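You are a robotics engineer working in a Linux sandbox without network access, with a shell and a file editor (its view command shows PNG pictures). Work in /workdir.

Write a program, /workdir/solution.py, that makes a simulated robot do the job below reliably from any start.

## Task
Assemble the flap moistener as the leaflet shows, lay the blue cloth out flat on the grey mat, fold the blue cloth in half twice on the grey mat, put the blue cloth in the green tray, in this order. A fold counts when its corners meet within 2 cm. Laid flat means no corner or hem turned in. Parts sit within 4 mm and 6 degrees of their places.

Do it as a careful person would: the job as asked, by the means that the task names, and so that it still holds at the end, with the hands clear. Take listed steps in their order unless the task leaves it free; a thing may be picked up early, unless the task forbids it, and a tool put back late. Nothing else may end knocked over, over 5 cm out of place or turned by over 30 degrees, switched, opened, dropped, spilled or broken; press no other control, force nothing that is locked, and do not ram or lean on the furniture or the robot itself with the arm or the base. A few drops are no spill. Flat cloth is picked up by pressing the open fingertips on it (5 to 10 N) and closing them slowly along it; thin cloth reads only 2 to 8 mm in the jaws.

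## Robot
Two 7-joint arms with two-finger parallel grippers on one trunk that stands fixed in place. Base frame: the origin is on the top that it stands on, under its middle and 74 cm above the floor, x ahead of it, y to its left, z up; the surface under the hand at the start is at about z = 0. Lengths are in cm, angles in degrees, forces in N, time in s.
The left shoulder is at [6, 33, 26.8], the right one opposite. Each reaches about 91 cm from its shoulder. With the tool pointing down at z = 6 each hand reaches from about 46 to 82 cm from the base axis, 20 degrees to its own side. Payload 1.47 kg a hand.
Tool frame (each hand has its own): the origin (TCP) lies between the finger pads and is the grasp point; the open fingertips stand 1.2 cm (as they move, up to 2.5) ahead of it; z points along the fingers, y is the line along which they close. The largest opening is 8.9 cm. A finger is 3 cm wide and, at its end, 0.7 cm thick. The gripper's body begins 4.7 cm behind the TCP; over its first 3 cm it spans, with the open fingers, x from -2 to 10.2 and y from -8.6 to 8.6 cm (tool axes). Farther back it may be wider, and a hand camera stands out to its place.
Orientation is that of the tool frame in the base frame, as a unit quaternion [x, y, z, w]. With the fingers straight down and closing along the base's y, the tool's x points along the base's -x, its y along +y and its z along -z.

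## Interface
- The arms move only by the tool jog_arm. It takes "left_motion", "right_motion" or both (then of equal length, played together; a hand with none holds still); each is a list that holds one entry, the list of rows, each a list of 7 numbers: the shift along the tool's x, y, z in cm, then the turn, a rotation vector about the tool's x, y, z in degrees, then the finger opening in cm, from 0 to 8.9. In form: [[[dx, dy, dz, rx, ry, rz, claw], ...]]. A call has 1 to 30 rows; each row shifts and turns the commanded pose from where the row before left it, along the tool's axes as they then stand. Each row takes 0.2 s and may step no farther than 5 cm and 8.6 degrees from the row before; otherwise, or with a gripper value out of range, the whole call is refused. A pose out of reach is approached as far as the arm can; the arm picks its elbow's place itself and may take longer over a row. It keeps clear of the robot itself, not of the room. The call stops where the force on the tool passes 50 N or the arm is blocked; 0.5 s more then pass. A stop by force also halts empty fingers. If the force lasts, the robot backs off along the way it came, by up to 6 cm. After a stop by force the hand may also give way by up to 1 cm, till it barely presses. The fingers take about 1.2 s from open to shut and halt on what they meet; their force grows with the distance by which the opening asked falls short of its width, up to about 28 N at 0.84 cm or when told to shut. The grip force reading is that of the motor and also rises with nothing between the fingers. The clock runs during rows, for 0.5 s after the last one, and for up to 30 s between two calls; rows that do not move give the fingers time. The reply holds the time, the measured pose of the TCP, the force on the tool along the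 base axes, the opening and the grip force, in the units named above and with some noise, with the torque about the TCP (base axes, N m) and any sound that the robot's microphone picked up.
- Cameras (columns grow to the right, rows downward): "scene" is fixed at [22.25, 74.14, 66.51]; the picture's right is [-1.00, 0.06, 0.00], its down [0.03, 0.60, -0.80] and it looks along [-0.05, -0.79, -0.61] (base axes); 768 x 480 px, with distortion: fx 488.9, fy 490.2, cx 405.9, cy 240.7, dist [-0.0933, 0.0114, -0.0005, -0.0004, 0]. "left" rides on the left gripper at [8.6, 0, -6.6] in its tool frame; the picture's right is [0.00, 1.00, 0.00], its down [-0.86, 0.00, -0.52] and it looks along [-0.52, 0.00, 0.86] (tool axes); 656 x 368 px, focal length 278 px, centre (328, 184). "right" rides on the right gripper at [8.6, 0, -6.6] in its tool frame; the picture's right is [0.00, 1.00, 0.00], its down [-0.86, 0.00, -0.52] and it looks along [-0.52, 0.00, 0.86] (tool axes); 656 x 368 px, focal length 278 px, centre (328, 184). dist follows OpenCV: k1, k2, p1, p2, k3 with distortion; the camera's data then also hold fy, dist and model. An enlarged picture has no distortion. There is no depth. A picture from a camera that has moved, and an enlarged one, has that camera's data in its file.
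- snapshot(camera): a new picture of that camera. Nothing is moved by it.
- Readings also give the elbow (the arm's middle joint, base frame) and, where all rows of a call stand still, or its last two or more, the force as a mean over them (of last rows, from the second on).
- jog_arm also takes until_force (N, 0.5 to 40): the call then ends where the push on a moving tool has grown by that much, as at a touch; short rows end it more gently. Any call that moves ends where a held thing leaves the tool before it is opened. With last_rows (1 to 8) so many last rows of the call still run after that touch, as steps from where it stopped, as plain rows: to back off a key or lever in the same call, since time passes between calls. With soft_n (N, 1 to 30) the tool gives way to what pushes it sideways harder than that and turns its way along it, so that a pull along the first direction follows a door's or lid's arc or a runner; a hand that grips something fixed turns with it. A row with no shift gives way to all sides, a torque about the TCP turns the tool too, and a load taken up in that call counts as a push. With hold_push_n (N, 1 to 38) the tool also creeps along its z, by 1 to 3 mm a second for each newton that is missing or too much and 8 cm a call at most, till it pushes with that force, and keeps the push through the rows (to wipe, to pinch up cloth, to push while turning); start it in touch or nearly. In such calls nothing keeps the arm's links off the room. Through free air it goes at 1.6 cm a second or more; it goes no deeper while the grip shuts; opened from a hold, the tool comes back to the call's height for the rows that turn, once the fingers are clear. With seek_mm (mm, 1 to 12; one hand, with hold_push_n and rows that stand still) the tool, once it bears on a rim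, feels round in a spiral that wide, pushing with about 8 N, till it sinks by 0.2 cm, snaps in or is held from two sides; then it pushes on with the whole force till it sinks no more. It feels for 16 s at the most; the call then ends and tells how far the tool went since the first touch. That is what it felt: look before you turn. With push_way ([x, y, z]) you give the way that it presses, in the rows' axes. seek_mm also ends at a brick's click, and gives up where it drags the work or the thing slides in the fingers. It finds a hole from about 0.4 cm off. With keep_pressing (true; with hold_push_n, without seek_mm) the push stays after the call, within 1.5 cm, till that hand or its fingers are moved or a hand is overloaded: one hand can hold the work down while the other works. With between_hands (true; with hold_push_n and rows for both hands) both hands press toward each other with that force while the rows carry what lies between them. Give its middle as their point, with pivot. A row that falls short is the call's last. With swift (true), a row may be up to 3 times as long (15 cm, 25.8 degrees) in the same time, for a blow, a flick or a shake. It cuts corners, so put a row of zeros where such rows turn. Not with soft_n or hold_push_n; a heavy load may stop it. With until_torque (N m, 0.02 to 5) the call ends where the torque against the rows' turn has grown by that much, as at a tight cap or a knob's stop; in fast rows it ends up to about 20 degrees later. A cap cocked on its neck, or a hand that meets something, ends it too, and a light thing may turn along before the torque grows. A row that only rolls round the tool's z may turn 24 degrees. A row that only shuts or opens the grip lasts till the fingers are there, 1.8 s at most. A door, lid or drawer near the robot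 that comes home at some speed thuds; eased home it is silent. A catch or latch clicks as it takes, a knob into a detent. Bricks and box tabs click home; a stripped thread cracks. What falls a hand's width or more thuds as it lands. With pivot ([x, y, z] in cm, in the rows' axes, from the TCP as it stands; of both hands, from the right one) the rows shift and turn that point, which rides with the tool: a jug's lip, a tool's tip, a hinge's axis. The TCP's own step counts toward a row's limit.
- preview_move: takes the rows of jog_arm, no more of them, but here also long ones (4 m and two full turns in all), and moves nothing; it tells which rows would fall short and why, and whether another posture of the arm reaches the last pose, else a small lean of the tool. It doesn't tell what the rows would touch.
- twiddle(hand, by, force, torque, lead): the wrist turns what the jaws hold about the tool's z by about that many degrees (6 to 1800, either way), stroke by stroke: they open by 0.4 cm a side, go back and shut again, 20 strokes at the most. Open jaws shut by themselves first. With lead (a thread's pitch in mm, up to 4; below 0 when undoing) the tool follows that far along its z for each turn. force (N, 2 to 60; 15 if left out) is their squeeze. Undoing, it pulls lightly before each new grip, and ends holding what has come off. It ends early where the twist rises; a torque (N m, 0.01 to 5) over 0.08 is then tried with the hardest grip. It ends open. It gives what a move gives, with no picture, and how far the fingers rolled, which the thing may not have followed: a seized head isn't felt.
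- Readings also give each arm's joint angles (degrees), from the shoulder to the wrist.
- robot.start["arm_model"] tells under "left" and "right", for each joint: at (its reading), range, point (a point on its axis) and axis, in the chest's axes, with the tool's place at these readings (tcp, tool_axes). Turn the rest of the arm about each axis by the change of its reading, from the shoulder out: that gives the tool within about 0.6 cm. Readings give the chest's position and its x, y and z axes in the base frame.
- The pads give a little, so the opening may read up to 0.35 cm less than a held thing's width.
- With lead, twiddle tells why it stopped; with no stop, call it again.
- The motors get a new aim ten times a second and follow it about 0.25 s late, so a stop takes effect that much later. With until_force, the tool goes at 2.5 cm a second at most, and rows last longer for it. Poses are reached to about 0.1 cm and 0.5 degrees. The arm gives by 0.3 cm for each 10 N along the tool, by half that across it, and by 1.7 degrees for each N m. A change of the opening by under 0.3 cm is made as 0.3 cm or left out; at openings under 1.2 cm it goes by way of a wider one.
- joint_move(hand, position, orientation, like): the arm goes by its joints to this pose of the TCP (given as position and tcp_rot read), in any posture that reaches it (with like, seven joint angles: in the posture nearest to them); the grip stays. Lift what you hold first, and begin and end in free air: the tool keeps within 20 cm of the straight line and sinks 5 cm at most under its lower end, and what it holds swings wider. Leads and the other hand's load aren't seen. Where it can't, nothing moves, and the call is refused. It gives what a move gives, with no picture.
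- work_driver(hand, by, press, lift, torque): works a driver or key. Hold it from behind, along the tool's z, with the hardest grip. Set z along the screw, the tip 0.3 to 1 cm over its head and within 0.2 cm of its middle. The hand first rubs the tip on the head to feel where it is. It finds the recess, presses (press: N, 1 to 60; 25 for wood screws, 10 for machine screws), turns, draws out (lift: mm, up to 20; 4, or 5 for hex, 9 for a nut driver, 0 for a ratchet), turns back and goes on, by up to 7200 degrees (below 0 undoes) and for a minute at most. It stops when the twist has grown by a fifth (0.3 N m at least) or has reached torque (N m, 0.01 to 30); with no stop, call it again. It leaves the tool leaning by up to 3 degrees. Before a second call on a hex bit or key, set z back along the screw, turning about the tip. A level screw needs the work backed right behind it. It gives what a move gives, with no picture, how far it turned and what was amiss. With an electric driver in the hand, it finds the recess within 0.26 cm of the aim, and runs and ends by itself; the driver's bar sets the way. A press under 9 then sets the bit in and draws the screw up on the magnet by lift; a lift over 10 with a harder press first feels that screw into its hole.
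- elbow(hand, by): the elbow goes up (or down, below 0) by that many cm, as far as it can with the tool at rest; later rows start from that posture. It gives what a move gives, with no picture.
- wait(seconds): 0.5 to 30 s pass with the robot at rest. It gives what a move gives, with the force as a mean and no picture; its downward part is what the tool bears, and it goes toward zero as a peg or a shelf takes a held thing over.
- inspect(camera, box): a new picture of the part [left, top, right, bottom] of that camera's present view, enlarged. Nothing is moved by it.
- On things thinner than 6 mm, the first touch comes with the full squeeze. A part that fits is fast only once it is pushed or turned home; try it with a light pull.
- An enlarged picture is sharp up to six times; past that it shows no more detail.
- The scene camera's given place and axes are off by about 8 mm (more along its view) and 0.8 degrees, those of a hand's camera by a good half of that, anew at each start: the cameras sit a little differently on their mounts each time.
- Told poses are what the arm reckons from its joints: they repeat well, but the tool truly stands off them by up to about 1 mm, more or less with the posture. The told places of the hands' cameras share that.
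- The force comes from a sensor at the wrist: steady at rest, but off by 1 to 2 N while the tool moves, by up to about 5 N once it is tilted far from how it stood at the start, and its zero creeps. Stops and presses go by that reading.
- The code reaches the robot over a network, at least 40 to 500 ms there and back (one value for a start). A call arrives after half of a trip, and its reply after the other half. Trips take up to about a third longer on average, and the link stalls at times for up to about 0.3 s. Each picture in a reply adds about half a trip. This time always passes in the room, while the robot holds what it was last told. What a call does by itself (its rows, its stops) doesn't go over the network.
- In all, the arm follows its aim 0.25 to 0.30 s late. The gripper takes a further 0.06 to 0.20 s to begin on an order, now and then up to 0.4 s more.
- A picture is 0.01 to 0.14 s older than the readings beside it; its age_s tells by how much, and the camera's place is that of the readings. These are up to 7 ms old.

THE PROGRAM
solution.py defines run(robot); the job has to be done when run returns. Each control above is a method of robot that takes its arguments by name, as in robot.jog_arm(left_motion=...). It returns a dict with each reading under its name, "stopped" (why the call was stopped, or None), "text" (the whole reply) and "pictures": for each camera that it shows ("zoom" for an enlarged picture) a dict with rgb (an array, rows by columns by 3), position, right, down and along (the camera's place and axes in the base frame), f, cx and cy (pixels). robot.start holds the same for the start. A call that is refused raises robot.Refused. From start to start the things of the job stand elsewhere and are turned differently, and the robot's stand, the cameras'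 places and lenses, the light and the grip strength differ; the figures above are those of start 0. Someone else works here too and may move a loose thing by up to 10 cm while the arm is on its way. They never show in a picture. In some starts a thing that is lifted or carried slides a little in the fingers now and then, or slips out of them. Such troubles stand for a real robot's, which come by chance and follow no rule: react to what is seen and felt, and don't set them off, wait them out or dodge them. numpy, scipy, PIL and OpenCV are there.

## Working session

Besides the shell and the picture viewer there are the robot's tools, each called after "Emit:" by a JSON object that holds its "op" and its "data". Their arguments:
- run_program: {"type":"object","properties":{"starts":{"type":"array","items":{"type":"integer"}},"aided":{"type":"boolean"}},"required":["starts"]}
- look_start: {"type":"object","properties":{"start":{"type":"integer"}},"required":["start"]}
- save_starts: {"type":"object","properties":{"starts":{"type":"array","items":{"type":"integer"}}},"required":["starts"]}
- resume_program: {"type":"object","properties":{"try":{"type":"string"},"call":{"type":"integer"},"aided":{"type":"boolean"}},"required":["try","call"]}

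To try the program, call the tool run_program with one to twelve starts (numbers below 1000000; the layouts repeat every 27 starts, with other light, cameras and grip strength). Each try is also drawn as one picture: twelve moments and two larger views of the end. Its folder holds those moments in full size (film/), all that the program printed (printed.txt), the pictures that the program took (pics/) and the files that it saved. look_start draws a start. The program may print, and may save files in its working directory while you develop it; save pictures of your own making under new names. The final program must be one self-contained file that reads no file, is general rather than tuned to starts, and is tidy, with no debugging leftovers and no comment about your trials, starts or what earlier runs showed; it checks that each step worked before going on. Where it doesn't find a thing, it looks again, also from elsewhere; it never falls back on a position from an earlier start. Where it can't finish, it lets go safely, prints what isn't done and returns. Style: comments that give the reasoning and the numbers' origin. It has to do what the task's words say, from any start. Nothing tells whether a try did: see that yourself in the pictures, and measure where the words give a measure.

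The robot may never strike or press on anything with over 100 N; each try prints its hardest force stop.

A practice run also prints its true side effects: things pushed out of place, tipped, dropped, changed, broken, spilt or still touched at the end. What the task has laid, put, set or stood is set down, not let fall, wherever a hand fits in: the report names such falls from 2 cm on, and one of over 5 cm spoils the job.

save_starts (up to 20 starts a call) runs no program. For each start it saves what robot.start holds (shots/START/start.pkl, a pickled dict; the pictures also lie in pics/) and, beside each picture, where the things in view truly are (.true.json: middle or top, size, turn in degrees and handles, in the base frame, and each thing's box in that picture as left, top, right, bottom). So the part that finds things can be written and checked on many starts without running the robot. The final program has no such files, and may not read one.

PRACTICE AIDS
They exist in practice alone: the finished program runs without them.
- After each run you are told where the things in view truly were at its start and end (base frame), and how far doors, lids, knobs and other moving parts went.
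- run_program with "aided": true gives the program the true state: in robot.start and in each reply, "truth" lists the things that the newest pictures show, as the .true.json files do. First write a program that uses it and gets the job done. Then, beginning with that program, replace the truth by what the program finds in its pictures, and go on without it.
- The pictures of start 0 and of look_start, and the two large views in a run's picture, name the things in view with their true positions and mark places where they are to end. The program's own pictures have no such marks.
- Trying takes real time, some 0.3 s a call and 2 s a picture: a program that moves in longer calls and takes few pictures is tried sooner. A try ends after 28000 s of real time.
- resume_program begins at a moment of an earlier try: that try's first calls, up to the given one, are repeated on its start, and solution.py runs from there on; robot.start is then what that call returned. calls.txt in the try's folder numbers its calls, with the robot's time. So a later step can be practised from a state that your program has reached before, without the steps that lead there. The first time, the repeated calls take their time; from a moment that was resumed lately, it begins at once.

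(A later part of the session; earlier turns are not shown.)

```bash
cd /workdir; wc -l src/*.py; cat src/a_head.py src/b_arm.py
```

```text
   137 src/a_head.py
   172 src/b_arm.py
   358 src/c_robot.py
   143 src/d_camera.py
   205 src/e_room.py
   169 src/f_cloth_see.py
   145 src/g_pair.py
   352 src/h_parts.py
   484 src/i_assemble.py
   561 src/j_cloth.py
   355 src/k_fold.py
    43 src/m_run.py
  3124 total
"""Assemble the flap moistener, lay the blue cloth flat, fold it twice and put it in the tray.

Lengths are in cm, angles in degrees and forces in N, all in the robot's base frame.
"""
import contextlib
import functools
import itertools
import math

import cv2
import numpy as np
from scipy import ndimage, optimize
from scipy.spatial.distance import cdist
from scipy.spatial.transform import Rotation

UP = np.array([0.0, 0.0, 1.0])
HANDS = ("left", "right")


class Trouble(Exception):
    """A step did not go as planned; the caller looks again and tries anew, or gives up."""


# ---------------------------------------------------------------------------------------------
# Small geometry
# ---------------------------------------------------------------------------------------------

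def unit(v):
    v = np.asarray(v, float)
    return v / max(np.linalg.norm(v), 1e-9)


def dist(a, b):
    return float(np.linalg.norm(np.asarray(a, float) - np.asarray(b, float)))


def wrap(angle, period=360.0):
    return (angle + period / 2) % period - period / 2


def heading(v):
    return float(np.degrees(np.arctan2(v[1], v[0])))


def way(angle):
    """The level unit vector with this heading."""
    return np.array([np.cos(np.radians(angle)), np.sin(np.radians(angle))])


def at(xy, z):
    return np.array([xy[0], xy[1], z], float)


def turn(axis, angle):
    """The matrix of a turn about a unit axis."""
    x, y, z = map(float, axis)
    s, c = math.sin(math.radians(angle)), math.cos(math.radians(angle))
    d = 1 - c
    return np.array([[d * x * x + c, d * x * y - s * z, d * x * z + s * y],
                     [d * x * y + s * z, d * y * y + c, d * y * z - s * x],
                     [d * x * z - s * y, d * y * z + s * x, d * z * z + c]])


def rotvec(matrix):
    return Rotation.from_matrix(matrix).as_rotvec(degrees=True)


def from_rotvec(vector):
    return turn(unit(vector), np.linalg.norm(vector))


def hand_down(side, pitch=0.0, roll=0.0):
    """Tool axes with the fingers down and the hand's camera standing out toward heading `side`.

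    A positive pitch swings the fingertips toward the camera's side, a positive roll swings
    them toward the tool's -y.
    """
    flip = np.diag([1.0, -1.0, -1.0])
    return turn(UP, side) @ flip @ turn((0, 1, 0), pitch) @ turn((1, 0, 0), roll)


def side_of(r):
    """The heading toward which the camera of a hand with these axes stands out."""
    return heading(r[:2, 0] + np.array([-r[1, 1], r[0, 1]]))


class Box:
    """An upright box that the arms keep away from."""

    def __init__(self, xy, yaw, length, width, top, bottom=0.0):
        self.centre = at(xy, (top + bottom) / 2)
        self.axes = turn(UP, yaw)
        self.half = np.array([length, width, top - bottom]) / 2

    def distance(self, points):
        d = np.abs((points - self.centre) @ self.axes) - self.half
        return np.linalg.norm(np.maximum(d, 0), axis=1) + np.minimum(d.max(axis=1), 0)

    def corners(self):
        signs = np.array(list(itertools.product((-1, 1), repeat=3)))
        return self.centre + (signs * self.half) @ self.axes.T


class Wall:
    """The half space beyond an upright plane."""

    def __init__(self, xy, normal):
        self.xy, self.normal = np.asarray(xy, float), unit(normal)

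    def distance(self, points):
        return (self.xy - points[:, :2]) @ self.normal


class Tray(Box):
    """A box of which only the rim stands in the way."""

    def inside(self, points):
        """How far these points lie within its rim, seen from above."""
        local = (points[:, :2] - self.centre[:2]) @ self.axes[:2, :2]
        return (self.half[:2] - np.abs(local)).min(axis=1)

    def distance(self, points):
        return np.maximum(super().distance(points), self.inside(points))


class Board(Box):
    """A box whose front (its own -y side) leans back from the foot: the leaflet on its stand."""

    LEAN = 29.6      # measured on the leaflet's print

    def distance(self, points):
        local = (points - self.centre) @ self.axes + self.half
        front = local[:, 2] * np.sin(np.radians(self.LEAN)) - local[:, 1] * np.cos(
            np.radians(self.LEAN))
        return np.maximum(super().distance(points), front)


# ---------------------------------------------------------------------------------------------
# The arms: kinematics, clearance and paths
# ---------------------------------------------------------------------------------------------

FULL_OPEN = 8.9
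CAMERA_AT = np.array([8.6, 0.0, -6.6])     # the hand's camera in tool axes, from the data sheet
CAMERA_LEAN = 31.2                         # it looks this far across the tool's z

# Capsules (link, from, to, radius) round the right arm stretched upward, from the foot of its
# first axis, fitted to its outline in the scene camera. The left arm is its mirror image.
LINK_SHAPES = [
    (0, (0, 0, 2), (0, 0, 16), 5.4), (1, (0, 0, 16), (0, 0, 27), 5.0),
    (2, (0, 0, 27), (0, 6.5, 27), 4.8), (2, (0, 6.5, 27), (0, 6.5, 37), 4.6),
    (2, (0, 6.5, 37), (0, 0, 41), 4.6), (3, (0, 0, 41), (0, 0, 50), 4.6),
    (3, (0, 0, 50), (5, 0, 56), 4.6), (4, (5, 0, 56), (5, -8, 56), 4.6),
    (4, (5, -8, 56), (-2.5, -7, 65), 4.4), (4, (-2.5, -7, 65), (-2.5, 0, 68), 4.4),
    (5, (-2.5, 0, 68), (-2.5, 0, 76), 4.2), (5, (-2.5, 0, 76), (-2.5, -6, 84), 3.2),
    (5, (-2.5, -6, 84), (-2.5, -6, 90), 3.4), (6, (-2.5, -2, 90), (-2.5, 2, 90), 4.2),
    (6, (-2.5, 0, 90), (-10, 0, 90), 4.2), (6, (-10, 0, 90), (-10, 0, 101), 4.2)]
# The camera mast between the arms: its foot, its bracket and its pole, measured likewise.
MAST_SHAPES = [((0, 0, 0), (0, 0, 6), 6.0), ((-8, 0, 11.5), (3.5, 0, 11.5), 3.8),
               ((-1, 0, 14), (-18, 0, 80), 2.6)]


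def beads(a, b, radius):
    """A capsule as a row of spheres (x, y, z, radius)."""
    count = int(np.ceil(dist(a, b) / radius)) + 1
    return np.c_[np.linspace(a, b, count), np.full(count, radius)]


def gap(a, b):
    """The least distance between two sets of spheres."""
    return float((cdist(a[:, :3], b[:, :3]) - a[:, 3:] - b[:, 3]).min())


MAST = np.vstack([beads(*shape) for shape in MAST_SHAPES])


def tip_lead(opening):
    """How far the fingertips stand ahead of the TCP.

    The fingers ride on 5.5 cm links: 1.2 cm when open, 2.5 cm at most, as touching the top
    confirms.
    """
    return 5.5 * np.sqrt(1 - ((opening - 1.807) / 11) ** 2) - 3.004


@functools.lru_cache(maxsize=64)
def hand_shape(opening):
    """Spheres round the gripper in tool axes: the fingers, and the rest with the camera.

    Measured with the other hand's camera: a pad is 4 cm long, a backing doubles its thickness
    from 0.9 cm behind the tip on, and then the links bow outward.
    """
    tip, half = tip_lead(opening), opening / 2
    fingers = [(x, s * (half + 0.36), tip - back, 0.38) for s in (-1, 1)
               for x in (-1.15, 0, 1.15) for back in (0.38, 2.0, 3.6)]
    fingers += [(0, s * (half + 0.7), tip - back, 0.75) for s in (-1, 1) for back in (1.5, 3.0)]
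    rest = [(0, s * y, z, r) for s in (-1, 1) for y, z, r in (
        (half + 1.0, tip - 5.0, 1.1), (half + 2.7, tip - 6.2, 1.0),
        (4.1 + 0.38 * opening, -4.4 - 0.28 * opening, 1.2), (3, -6.9, 2.4), (2, -9.5, 3.8))]
    rest += [(0, 0, -6.9, 2.4), (0, 0, -13, 4.0), (-4.5, 0, -10, 2.6), (8.4, 0, -6.9, 2.2),
             (5.5, 0, -9.5, 1.6)]
    return np.array(fingers), np.array(rest)


def finger_outlines(opening):
    """The corners of the pads, backings and links of both fingers, in tool axes."""
    tip, half = tip_lead(opening), opening / 2
    pieces = ((1.6, ((-0.1, -0.1), (0.85, -0.1), (-0.1, 4.2), (0.85, 4.2))),
              (0.95, ((0.5, 0.8), (1.55, 0.8), (0.5, 4.2), (1.55, 4.2))),
              (1.6, ((0.1, 3.9), (2.0, 3.9), (4.8, 6.3), (-1.0, 6.3))))
    return [np.array([(x, side * (half + out), tip - back) for x in (-width, width)
                      for out, back in profile]) for side in (-1, 1) for width, profile in pieces]


class Arm:
    """One arm's model and its present state."""

    def __init__(self, name, start):
        self.name = name
        model, chest = start["arm_model"][name], np.array(start["chest position"])
        self.limits = np.array(model["range"])
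        # Refer the told model to the posture with all joints at zero.
        self.points = np.array(model["point"]) + chest
        self.axes = np.array([unit(a) for a in model["axis"]])
        self.tcp = np.array(model["tcp"]) + chest
        self.tool = Rotation.from_matrix(np.array(model["tool_axes"]).T).as_matrix()
        self.tcp, self.tool, self.points, self.axes, _ = self.chain(-np.array(model["at"]))
        self.base = self.points[0, :2]
        self.mirror = np.sign(self.axes[0, 2])
        foot, flip = at(self.base, 0), np.array([1, self.mirror, 1])
        shapes = [(link, beads(foot + flip * a, foot + flip * b, r))
                  for link, a, b, r in LINK_SHAPES]
        self.link_of = np.concatenate([np.full(len(s), link) for link, s in shapes])
        self.shape = np.vstack([s for _, s in shapes])
        self.mount = np.zeros(6)
        self.busy = False
        self.halts = []          # poses that it could not get to, or past
        self.read(start)
        self.aim_p, self.aim_r, self.claw = self.p, self.r, FULL_OPEN
        picture = start["pictures"][name]
        self.focal, self.frame = picture["f"], np.array(np.shape(picture["rgb"])[1::-1])

    def read(self, reply):
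        name = self.name
        self.p = np.array(reply[name + "_position"])
        self.r = Rotation.from_quat(reply[name + "_tcp_rot"]).as_matrix()
        self.q = np.array(reply[name + "_joint angles"])
        self.force = np.array(reply[name + "_wrist_force"])
        self.opening = reply[name + "_opening"]

    def tips(self):
        return self.p + self.r[:, 2] * tip_lead(self.opening)

    def frame_round(self, points):
        """The box of the camera's picture, in its own proportions, that holds these points."""
        local = ((points - self.p) @ self.r - CAMERA_AT) @ turn((0, 1, 0), -CAMERA_LEAN)
        pixels = np.c_[local[:, 1], -local[:, 0]] / local[:, 2:] * self.focal + self.frame / 2
        low, high = np.clip(pixels.min(axis=0) - 12, 0, None), pixels.max(axis=0) + 12
        size = self.frame * np.clip(((high - low) / self.frame).max(), 0.4, 1)
        corner = np.clip((low + high - size) / 2, 0, self.frame - size)
        return [int(v) for v in (*corner, *(corner + size))]

    def chain(self, q):
        """The tool's pose, the joints' points and axes, and each link's motion from zero."""
        r, t, points, axes, links = np.eye(3), np.zeros(3), [], [], []
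        for point, axis, angle in zip(self.points, self.axes, q):
            links.append((r, t))
            points.append(r @ point + t)
            axes.append(r @ axis)
            r = r @ turn(axis, angle)
            t = points[-1] - r @ point
        return r @ self.tcp + t, r @ self.tool, np.array(points), np.array(axes), links

    def follow(self, p, r, q):
        """Joint angles near q for this pose, with joint 3 (the elbow's swing) kept; or None."""
        q, free = np.array(q, float), [0, 1, 3, 4, 5, 6]
        for _ in range(16):
            now_p, now_r, points, axes, _ = self.chain(q)
            skew = r @ now_r.T - now_r @ r.T
            miss = np.array([*(p - now_p) / 30, skew[2, 1] / 2, skew[0, 2] / 2, skew[1, 0] / 2])
            if np.abs(miss).max() < 2e-3:
                inside = (q > self.limits[:, 0] + 3) & (q < self.limits[:, 1] - 1.5)
                # The arm is stretched straight with joint 4 at 23 degrees.
                return q if inside.all() and q[3] > 38 else None
            jac = np.vstack([np.cross(axes, now_p - points).T / 30, axes.T])[:, free]
            step = jac.T @ np.linalg.solve(jac @ jac.T + 1e-3 * np.eye(6), miss)
            q[free] += np.degrees(step * min(1, 0.5 / np.abs(step).max()))
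        return None

    def posture(self, p, r, swing=0.0):
        """The elbow-up posture for this pose, or None. Joint 7 is 0 with the camera outward."""
        wrist = p - 24.7 * r[:, 2]
        outward = heading(wrist[:2] - self.base)
        q = [self.mirror * outward - swing, 0, swing, 110, 0, 70,
             np.clip(self.mirror * wrap(outward - side_of(r)), -165, 165)]
        return self.follow(np.asarray(p, float), r, q)

    def spheres(self, q, opening):
        """The links, the gripper's body and the fingers as spheres in the base frame."""
        p, r, _, _, links = self.chain(q)
        arm = self.shape.copy()
        for index, (link_r, link_t) in enumerate(links):
            own = self.link_of == index
            arm[own, :3] = arm[own, :3] @ link_r.T + link_t
        fingers, body = map(np.copy, hand_shape(float(opening)))
        for part in (fingers, body):
            part[:, :3] = part[:, :3] @ r.T + p
        return arm, body, fingers
```

```bash
cd /workdir; cat src/c_robot.py src/g_pair.py
```

```text
GUARD_MARGINS = np.array([2.0, 1.4, 1.4, 0, 0, 0, 0, 0])      # by link; found with preview_move


class Rig:
    """Both arms, with what is known of the things round them."""

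    def __init__(self, robot):
        self.robot = robot
        self.arms = {name: Arm(name, robot.start) for name in HANDS}
        self.obstacles = {}

    def other(self, arm):
        return self.arms["left" if arm.name == "right" else "right"]

    # ---- clearance ----

    def clearance(self, arm, q, opening, skip=(), other=None, load=None):
        """The least gap of the arm in posture q to the room, the mast, itself and `other`.

        `other` holds the other arm's spheres and `load` those of a held thing, in tool axes.
        Gaps to the robot count 1 cm less, as its own guard keeps about that margin.
        """
        if q is None:
            return -99.0
        links, body, fingers = arm.spheres(q, opening)
        hand = np.vstack([body, fingers])
        if load is not None or arm.halts:
            p, r = arm.chain(q)[:2]
        if load is not None:
            hand = np.vstack([hand, np.c_[load[:, :3] @ r.T + p, load[:, 3]]])
        moving = np.vstack([links[arm.link_of >= 2], hand])
        least = min(gap(moving, MAST), gap(hand, links[arm.link_of <= 3]),
                    gap(links[arm.link_of == 6], links[arm.link_of <= 2]) + 1.0) - 1.0
        if other is not None:
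            least = min(least, gap(moving, other) - 1.0)
        least = min(least, float((body[:, 2] - body[:, 3]).min()) + 1.0)
        # One halt may be chance. After two, plans keep 5 cm or 30 degrees away from the pose.
        if sum(dist(p, there) < 5 and np.trace(r.T @ axes) > 2.7
               for there, axes in arm.halts[-10:]) > 1:
            least = min(least, 0.0)
        for name, thing in self.obstacles.items():
            if name not in skip:
                least = min(least, float((thing.distance(moving[:, :3]) - moving[:, 3]).min()))
        return least

    def free(self, points, skip=()):
        """How far something that lay on these points would be from things, robot and the top's edge."""
        feet = np.vstack([MAST[:1]] + [arm.shape[:1] for arm in self.arms.values()])
        edge = WALL_FROM_MAT + EDGE_FROM_MAT - self.obstacles["wall"].distance(points).max()
        return min(gap(np.c_[points, np.zeros(len(points))], feet), edge,
                   *(thing.distance(points).min() for name, thing in self.obstacles.items()
                     if name not in skip))

    def bulk(self, arm, q=None, opening=None):
        """All of an arm's spheres, as it stands or in posture q, for the other arm to keep off.

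        The guard stops an arm sooner before the other's shoulder and base (links 2, 1 and 0).
        """
        links, body, fingers = arm.spheres(arm.q if q is None else q,
                                           arm.claw if opening is None else opening)
        links[:, 3] += GUARD_MARGINS[arm.link_of]
        return np.vstack([links, body, fingers])

    def trunk(self, arm):
        """The part of bulk() that stays where it is in any posture."""
        return (arm.shape + np.outer(GUARD_MARGINS[arm.link_of], (0, 0, 0, 1)))[arm.link_of <= 1]

    def best_posture(self, arm, p, r, opening, skip=(), other=None, enough=2.5):
        """(clearance, posture) for a pose; the elbow swings aside only where that gains room."""
        best = (-99.0, None)
        for swing in (0, 30, -30, 55, -55):
            q = arm.posture(p, r, swing)
            room = self.clearance(arm, q, opening, skip, other)
            room = min(room, enough) - abs(swing) / 40 if swing else room
            if room > best[0]:
                best = (room, q)
            if best[0] >= enough - abs(swing) / 40 or (q is None and dist(p[:2], arm.base) > 30):
                break
        return best

    # ---- calls ----

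    def take(self, reply):
        for arm in self.arms.values():
            arm.read(reply)
        return reply

    def jog(self, paths, **options):
        """Lead one or both hands through {arm: [(position, axes, opening), ...]}.

        Returns why the robot stopped, or None; raises Trouble where an arm fell short.
        """
        count = max(len(path) for path in paths.values())
        for first in range(0, count, 30):
            motions = {}
            for arm, path in paths.items():
                rows = []
                for index in range(first, min(first + 30, count)):
                    p, r, claw = path[min(index, len(path) - 1)]
                    rows.append([*(arm.aim_r.T @ (p - arm.aim_p)).tolist(),
                                 *rotvec(arm.aim_r.T @ r).tolist(), float(claw)])
                    arm.aim_p, arm.aim_r, arm.claw = p, r, claw
                motions[arm.name + "_motion"] = [rows]
            try:
                reply = self.take(self.robot.jog_arm(**motions, **options))
            except self.robot.Refused as refusal:
                for arm in paths:
                    arm.aim_p, arm.aim_r = arm.p, arm.r
                raise Trouble(f"a move was refused: {refusal}") from None
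            short = "out of reach" in reply["text"]
            astray = [arm for arm in paths if dist(arm.aim_p, arm.p) > 0.7]
            for arm in paths:
                if short or arm in astray or reply["stopped"] or "hold_push_n" in options:
                    arm.aim_p, arm.aim_r = arm.p, arm.r
            if reply["stopped"]:
                return reply["stopped"]
            if short and astray:
                astray[0].halts += [(astray[0].p, astray[0].r), paths[astray[0]][-1][:2]]
                raise Trouble(f"the {astray[0].name} arm cannot reach its aim")
        return None

    @staticmethod
    def line(start, end, step=4.0, count=None):
        """Poses along the straight way between two (position, axes, opening)."""
        (p0, r0, c0), (p1, r1, c1) = start, end
        swing = rotvec(r0.T @ r1)
        count = count or int(max(1, np.ceil(dist(p0, p1) / step),
                                 np.ceil(np.linalg.norm(swing) / 8.0)))
        return [(p0 + (np.asarray(p1) - p0) * s, r0 @ from_rotvec(swing * s), c0 + (c1 - c0) * s)
                for s in np.arange(1, count + 1) / count]

    def move(self, arm, p=None, r=None, claw=None, step=4.0, **options):
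        """Go straight to a pose; what is left out stays as it is."""
        claw = arm.claw if claw is None else claw
        end = (arm.aim_p if p is None else np.asarray(p, float),
               arm.aim_r if r is None else r, claw)
        return self.jog({arm: self.line((arm.aim_p, arm.aim_r, claw), end, step)}, **options)

    def move_both(self, stations, step=3.0, **options):
        """Lead hands in step through stations, each {arm: (position, axes, opening)}."""
        now = {arm: (arm.aim_p, arm.aim_r, arm.claw) for arm in stations[0]}
        paths = {arm: [] for arm in now}
        for station in stations:
            count = max(len(self.line(now[arm], station[arm], step)) for arm in now)
            for arm in now:
                paths[arm] += self.line(now[arm], station[arm], count=count)
            now = station
        return self.jog(paths, **options)

    def settle(self, arm, p, r, within=0.03):
        """Trim the pose until the joints report it: a plain move may end 1 mm and 0.5 deg off."""
        for _ in range(3):
            if dist(arm.p, p) < within and np.linalg.norm(rotvec(arm.r.T @ r)) < 0.3:
                break
            arm.aim_p, arm.aim_r = arm.p, arm.r
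            self.move(arm, p, r)

    def repose(self, arm, q):
        """Bring the arm into posture q by its joints."""
        p, r = arm.chain(q)[:2]
        try:
            self.take(self.robot.joint_move(
                hand=arm.name, position=p.tolist(), like=q.tolist(),
                orientation=Rotation.from_matrix(r).as_quat().tolist()))
        except self.robot.Refused as refusal:
            raise Trouble(f"the {arm.name} arm cannot change its posture: {refusal}") from None
        arm.aim_p, arm.aim_r = (p, r) if dist(p, arm.p) < 0.5 else (arm.p, arm.r)

    # ---- ways through the room ----

    def sweep(self, arm, q0, q1):
        """Postures from q0 to q1, so close together that each is one row from the last."""
        count = 1
        while True:
            qs = np.linspace(q0, q1, count + 1)
            poses = [arm.chain(q)[:2] for q in qs]
            worst = max(max(dist(a[0], b[0]) / 4.2, np.linalg.norm(rotvec(a[1].T @ b[1])) / 7.8)
                        for a, b in zip(poses, poses[1:]))
            if worst <= 1:
                return list(qs[1:])
            count = max(count + 1, int(count * worst))

    def climb(self, arm, q, height, drift):
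        """Postures that take the tool up to this height, or None.

        Close to the robot it also drifts forward, out from under the shoulders.
        """
        p, r = arm.chain(q)[:2]
        top, qs = at(p[:2] + (drift * (p[0] < 22), 0), max(height, p[2])), [q]
        if dist(p, top) > 0.2:
            for point in np.linspace(p, top, int(np.ceil(dist(p, top) / 4)) + 1)[1:]:
                qs.append(arm.follow(point, r, qs[-1]))
                if qs[-1] is None:
                    return None
        return qs

    def route(self, arm, goal, opening, other, skip=(), load=None):
        """Postures of the lowest safe way, up, across by the joints and down; or None."""
        def room(q):
            return self.clearance(arm, q, opening, skip, other, load)

        start = arm.follow(arm.aim_p, arm.aim_r, arm.q)
        start = arm.q if start is None else start
        # Close to its ends the way may be as tight as they are.
        at_start, at_goal = min(room(start) - 0.5, 2.0), min(room(goal) - 0.5, 2.0)
        low = min(arm.p[2], arm.chain(goal)[0][2])
        best, heights = (-1.2, None), [h for h in (7, 9, 11, 14, 18, 24, 31, 38, 45) if h > low + 1]
        for drift, height in itertools.product((0, 12), [low] + heights):
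            rise, fall = (self.climb(arm, q, height, drift) for q in (start, goal))
            if rise is None or fall is None:
                continue
            upright = min(min(map(room, rise)) - at_start, min(map(room, fall)) - at_goal)
            for across in self.crossings(arm, rise[-1], fall[-1]):
                if min(arm.chain(q)[0][2] for q in across) < min(height - 1.0, 14):
                    continue
                spare = min(upright, min(map(room, across)) - max(min(at_start, at_goal), 1.0))
                if spare > best[0]:
                    best = (spare, rise[1:] + across + fall[-2::-1])
                if spare >= 0:
                    return best[1]
        return best[1]

    def crossings(self, arm, q0, q1):
        """Ways between two postures: direct, then bowed outward round the mast or the base."""
        middle = (q0 + q1) / 2
        p, r = arm.chain(middle)[:2]
        p[2] = max(p[2], min(arm.chain(q)[0][2] for q in (q0, q1)))
        out = at(unit(p[:2] - arm.base), 0)
        for shift in (0 * out, 6 * out, -6 * out, 12 * out, np.array([12.0, 0, 0])):
            via = arm.follow(p + shift, r, middle)
            if via is not None:
                yield self.sweep(arm, q0, via) + self.sweep(arm, via, q1)

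    def fixed_bulk(self, arm):
        """The spheres of an arm that others must go round: an idle arm makes way but its base."""
        return self.bulk(arm) if arm.busy else self.trunk(arm)

    def make_way(self, arm, spheres, always=False):
        """Swing an idle arm aside, unless it is well clear of these spheres already."""
        def aside(q, enough):
            """The shoulder cannot get far, but its bulge can be turned away."""
            _, shoulder, rest = np.split(self.bulk(arm, q), np.searchsorted(arm.link_of, (2, 3)))
            return min(gap(rest, spheres), enough) + 5 * min(gap(shoulder[1:], spheres) - 3.0, 0)

        if arm.busy or (aside(arm.q, 8) == 8 and not always):
            return
        other, parks = self.bulk(self.other(arm)), []
        for bearing, radius in itertools.product(range(-135, 136, 15), (30, 40)):
            pose = at(arm.base + radius * way(bearing), 36), hand_down(bearing)
            q = arm.posture(*pose)
            if self.clearance(arm, q, FULL_OPEN, (), self.trunk(self.other(arm))) > 3:
                parks.append((aside(q, 12) - np.abs(q - arm.q)[:4].max() / 30, q, pose))
        for _, q, pose in sorted(parks, key=lambda park: -park[0])[:8]:
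            postures = self.route(arm, q, arm.opening, other)
            if postures is not None:
                return self.drive(arm, postures, (*pose, arm.claw))
        raise Trouble(f"the {arm.name} arm cannot make way")

    def regroup(self):
        """After trouble: lift both hands and park them well apart, to begin afresh from there."""
        for arm in self.arms.values():
            arm.busy = False
            self.withdraw(arm)
        waiting = sorted(self.arms.values(), key=lambda arm: -dist(arm.p[:2], arm.base))
        for arm in waiting * 2:
            with contextlib.suppress(Trouble):
                if arm in waiting:
                    self.make_way(arm, self.bulk(self.other(arm)), always=True)
                    waiting.remove(arm)

    def travel(self, arm, p, r, claw=None, skip=(), load=None, also_clear=None):
        """Take the hand to a pose anywhere, round the known obstacles and the other arm."""
        claw = arm.claw if claw is None else claw
        p, widest, other = np.asarray(p, float), max(claw, arm.opening), self.other(arm)
        goal = self.best_posture(arm, p, r, claw, skip, self.fixed_bulk(other))[1]
        postures = None if goal is None else self.route(
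            arm, goal, widest, self.fixed_bulk(other), skip, load)
        if postures is not None and not other.busy:
            swept = [self.bulk(arm, q, widest) for q in postures[::-2]]
            self.make_way(other, np.vstack(swept + ([] if also_clear is None else [also_clear])))
            postures = self.route(arm, goal, widest, self.bulk(other), skip, load)
        if postures is None:
            arm.halts.append((p, r))
            raise Trouble(f"the {arm.name} arm has no free way to {np.round(p)}")
        self.drive(arm, postures, (p, r, claw))

    def drive(self, arm, postures, end):
        path = [(*arm.chain(q)[:2], end[2]) for q in postures[:-1]] + [end]
        path = [pose for a, b in zip([(arm.aim_p, arm.aim_r, end[2])] + path, path)
                for pose in self.line(a, b, 4.8)]
        stopped = self.jog({arm: path})
        if stopped:
            raise Trouble(stopped)
        # The robot picks the elbow's place itself; bring it back where it has wandered.
        if abs(arm.q[2] - postures[-1][2]) > 22 and arm.p[2] > 12 and not arm.busy:
            with contextlib.suppress(Trouble):
                self.repose(arm, postures[-1])

    def withdraw(self, arm, height=12.0):
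        """Take a hand up and out of a tight place, by short steps toward more room."""
        other = self.bulk(self.other(arm))
        steps = [3 * UP] + [at(way(angle) * 3, rise) for rise in (3, 0) for angle in range(0, 360, 45)]

        def room(p):
            return min(self.clearance(arm, arm.follow(p, arm.r, arm.q), arm.claw, (), other), 2.0)

        for _ in range(10):
            if arm.p[2] > height and room(arm.p) > 1:
                return
            step = max(steps, key=lambda step: room(arm.p + step) + step[2] / 5)
            try:
                self.move(arm, arm.p + step, arm.r, until_force=8)
            except Trouble:
                steps = [other_step for other_step in steps if other_step is not step]

    # ---- looking ----

    def look(self, arm, points=None):
        """A view from this hand's camera; enlarged to these points, if any are given."""
        if points is None:
            picture = self.robot.snapshot(camera=arm.name)["pictures"][arm.name]
        else:
            box = arm.frame_round(points)
            picture = self.robot.inspect(camera=arm.name, box=box)["pictures"]["zoom"]
        own, other = arm.spheres(arm.q, arm.opening)[0][arm.link_of <= 4], self.other(arm)
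        view = View(picture, arm, np.vstack([MAST, own, *other.spheres(other.q, other.opening)]))
        if "leaflet" in self.obstacles:
            hide_leaflet(view, self.obstacles["leaflet"])
        return view

    def look_down(self, points, distance, enlarge=False, not_from=None):
        """Take an idle hand to where its camera shows these points well, and return its view."""
        middle, options = np.mean(points, axis=0), []
        for arm in [arm for arm in self.arms.values() if not arm.busy]:
            other = self.fixed_bulk(self.other(arm))
            for side, tilt in itertools.product(range(0, 360, 30), (0, 12, 24)):
                # The fingers fill the foot of the picture, so the points go 7 degrees higher up.
                r = hand_down(side, CAMERA_LEAN - 7 - tilt)
                eye = middle - distance * (r @ turn((0, 1, 0), 7 - CAMERA_LEAN))[:, 2]
                p = eye - r @ CAMERA_AT
                q = arm.posture(p, r)
                room = self.clearance(arm, q, FULL_OPEN, (), other)
                if room < 1.5 or (not_from is not None and dist(eye, not_from) < distance / 4):
                    continue
                sight = np.vstack([beads(eye + (x - eye) * 0.3, x + UP * 2, 1.5) for x in points])
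                robot = np.vstack([MAST, other, self.bulk(arm, q)[:np.sum(arm.link_of <= 4)]])
                score = (min(room, 3) + min(gap(sight, robot), 0) - tilt / 20
                         - np.abs(q - arm.q).max() / 80 - max(abs(q[6]) - 110, 0) / 30)
                options.append((score, arm, p, r, sight))
        for _, arm, p, r, sight in sorted(options, key=lambda option: -option[0])[:4]:
            try:
                self.travel(arm, p, r, FULL_OPEN, also_clear=sight)
                return self.look(arm, points if enlarge else None)
            except Trouble:
                continue
        raise Trouble(f"no hand gets a view of {np.round(middle)}")


# ---------------------------------------------------------------------------------------------
# Fitting the arms to ways of the fingertips
# ---------------------------------------------------------------------------------------------

LEANS = [np.zeros(2)] + [size * way(angle) for size in (14, 28) for angle in range(0, 360, 45)]
LEAST_ROOM = 0.3         # no pose with less clearance is used
NO_WAY = (-99.0, None)


def tip_pose(tip, side, opening, lean=(0.0, 0.0)):
    """(position, axes, opening) with the fingertips at `tip` and the wrist leaning by `lean`.

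    The height is that of their lowest edge: a pad is 3 cm wide and 0.7 cm thick.
    """
    r = from_rotvec([-lean[1], lean[0], 0.0]) @ hand_down(side)
    rise = 1.5 * abs(r[2, 0]) + (opening / 2 + 0.7) * abs(r[2, 1])
    return np.asarray(tip, float) + UP * rise - r[:, 2] * tip_lead(opening), r, opening


class Spot:
    """Where a hand's fingertips are to be, with the heading of its camera and its opening."""

    def __init__(self, xy, z, side, opening=0.0, lean=(0.0, 0.0), stiff=False):
        self.tip, self.side, self.opening, self.lean = at(xy, z), side, opening, np.array(lean)
        self.key, self.stiff = tuple(np.round(np.r_[self.tip, side % 360, opening, lean], 1)), stiff

    def leans(self):
        """The further leans that it allows. On the top, both fingertips have to touch, so there
        the hand may only rock along the pads."""
        if self.stiff:
            return LEANS[:1]
        return LEANS if self.tip[2] > 0 else [rock * way(self.side) for rock in (0, 10, -10, 20, -20)]

    def cost(self, lean):
        """Leaning does most harm where the cloth is taken up or laid down."""
        return np.linalg.norm(lean) / np.interp(self.tip[2], (0, 2.5, 8), (15, 20, 50))

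    def pose(self, lean):
        """A pad that leans touches the top with its edge, so that edge goes to the place."""
        shift = at(unit(lean), 0) * -0.8 * (self.tip[2] <= 0)
        return tip_pose(self.tip + shift, self.side, self.opening, self.lean + lean)


class Planner:
    """Fits one or two arms to a row of stations {arm: Spot}, leaning the hands only if need be."""

    def __init__(self, rig):
        self.rig, self.known, self.state = rig, {}, 0.0

    def refresh(self):
        """Forget what is known if the tray has been moved or an arm has halted since."""
        state = np.r_[self.rig.obstacles["tray"].centre, [len(a.halts) for a in self.rig.arms.values()]]
        if np.abs(state - self.state).max() > 0.8:
            self.known, self.state = {}, state

    def option(self, arm, spot, lean):
        """(clearance, pose, posture, spheres) of one arm, were the other out of its way."""
        key = (arm.name, spot.key, *np.round(lean))
            rig, pose = self.rig, spot.pose(lean)
            q = arm.posture(pose[0], pose[1])
            room = rig.clearance(arm, q, spot.opening, (), rig.trunk(rig.other(arm)))
            self.known[key] = (room, pose, q, None if q is None else rig.bulk(arm, q, spot.opening))

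    def fit(self, arm, spot, floor, other=None):
        """(score, pose, posture, spheres) of the least leaning option that has room."""
        best = (-99.0, None, None, None)
        for lean in spot.leans():
            if max(best[0], floor) >= 2.0 - spot.cost(lean):
                break
            room, pose, q, bulk = self.option(arm, spot, lean)
            if room > LEAST_ROOM and other is not None:
                room = min(room, gap(bulk, other) - 1.0)
            if room > LEAST_ROOM:
                score = min(room, 2.0) - spot.cost(lean) - max(abs(q[6]) - 125, 0) / 30
                best = max(best, (score, pose, q, bulk), key=lambda fit: fit[0])
        return best

    def plan(self, stations, floor=-1.0):
        """(score, poses): the least clearance, less a little for leaning; NO_WAY under `floor`."""
        least, poses, before = 2.0, [], {}
        for station in stations:
            fits = {arm: self.fit(arm, spot, floor) for arm, spot in station.items()}
            if min(fit[0] for fit in fits.values()) < floor:
                return NO_WAY
            if len(fits) == 2 and gap(*(fit[3] for fit in fits.values())) < 3:
                for arm in list(fits) * 2:
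                    others = fits[self.rig.other(arm)][3]
                    fits[arm] = max(self.fit(arm, station[arm], floor, others),
                                    (-98.0, *fits[arm][1:]), key=lambda fit: fit[0])
            least = min(least, *(fit[0] for fit in fits.values()))
            # The wrist cannot roll through its stop between two stations.
            if least < floor or any(abs(fits[arm][2][6] - before[arm][2][6]) > 130 for arm in before):
                return NO_WAY
            before = fits
            poses.append({arm: fit[1] for arm, fit in fits.items()})
        return least, poses

    def passable(self, poses):
        """Whether the arms keep clear on the straight ways between these stations too."""
        rig = self.rig
        for start, end in zip(poses, poses[1:]):
            count = max(len(rig.line(start[arm], end[arm])) for arm in start) // 2 + 1
            ways = {arm: rig.line(start[arm], end[arm], count=count)[:-1] for arm in start}
            for index in range(count - 1):
                qs = {arm: arm.posture(*ways[arm][index][:2]) for arm in start}
                if any(q is None for q in qs.values()):
                    return False
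                for arm, q in qs.items():
                    other = rig.other(arm)
                    spheres = rig.bulk(other, qs[other], 0) if other in qs else rig.trunk(other)
                    if rig.clearance(arm, q, ways[arm][index][2], (), spheres) < 0:
                        return False
        return True

    def one_hand(self, ways, floor=-1.5):
        """(arm, poses, index) for the best of these (cost, spots) with either hand, or None."""
        best = (floor, None)
        for index, (cost, spots) in enumerate(ways):
            for arm in self.rig.arms.values():
                score, poses = self.plan([{arm: spot} for spot in spots], best[0] + cost)
                if poses is not None and score - cost > best[0] and self.passable(poses):
                    best = (score - cost, (arm, poses, index))
        return best[1]

    def approach(self, poses):
        """Bring the hands to the first of these stations, and an idle arm out of their way."""
        rig, hovers = self.rig, poses[0]
        for arm in hovers if len(hovers) == 1 else ():
            rig.make_way(rig.other(arm), np.vstack(
                [rig.bulk(arm, arm.posture(*pose[arm][:2])) for pose in poses]))
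        for order in itertools.permutations(hovers):
            try:
                for arm in order:
                    rig.travel(arm, *hovers[arm])
                    arm.busy = True
                return
            except Trouble as trouble:
                last = trouble
                for arm in hovers:
                    arm.busy = False
        raise last
```

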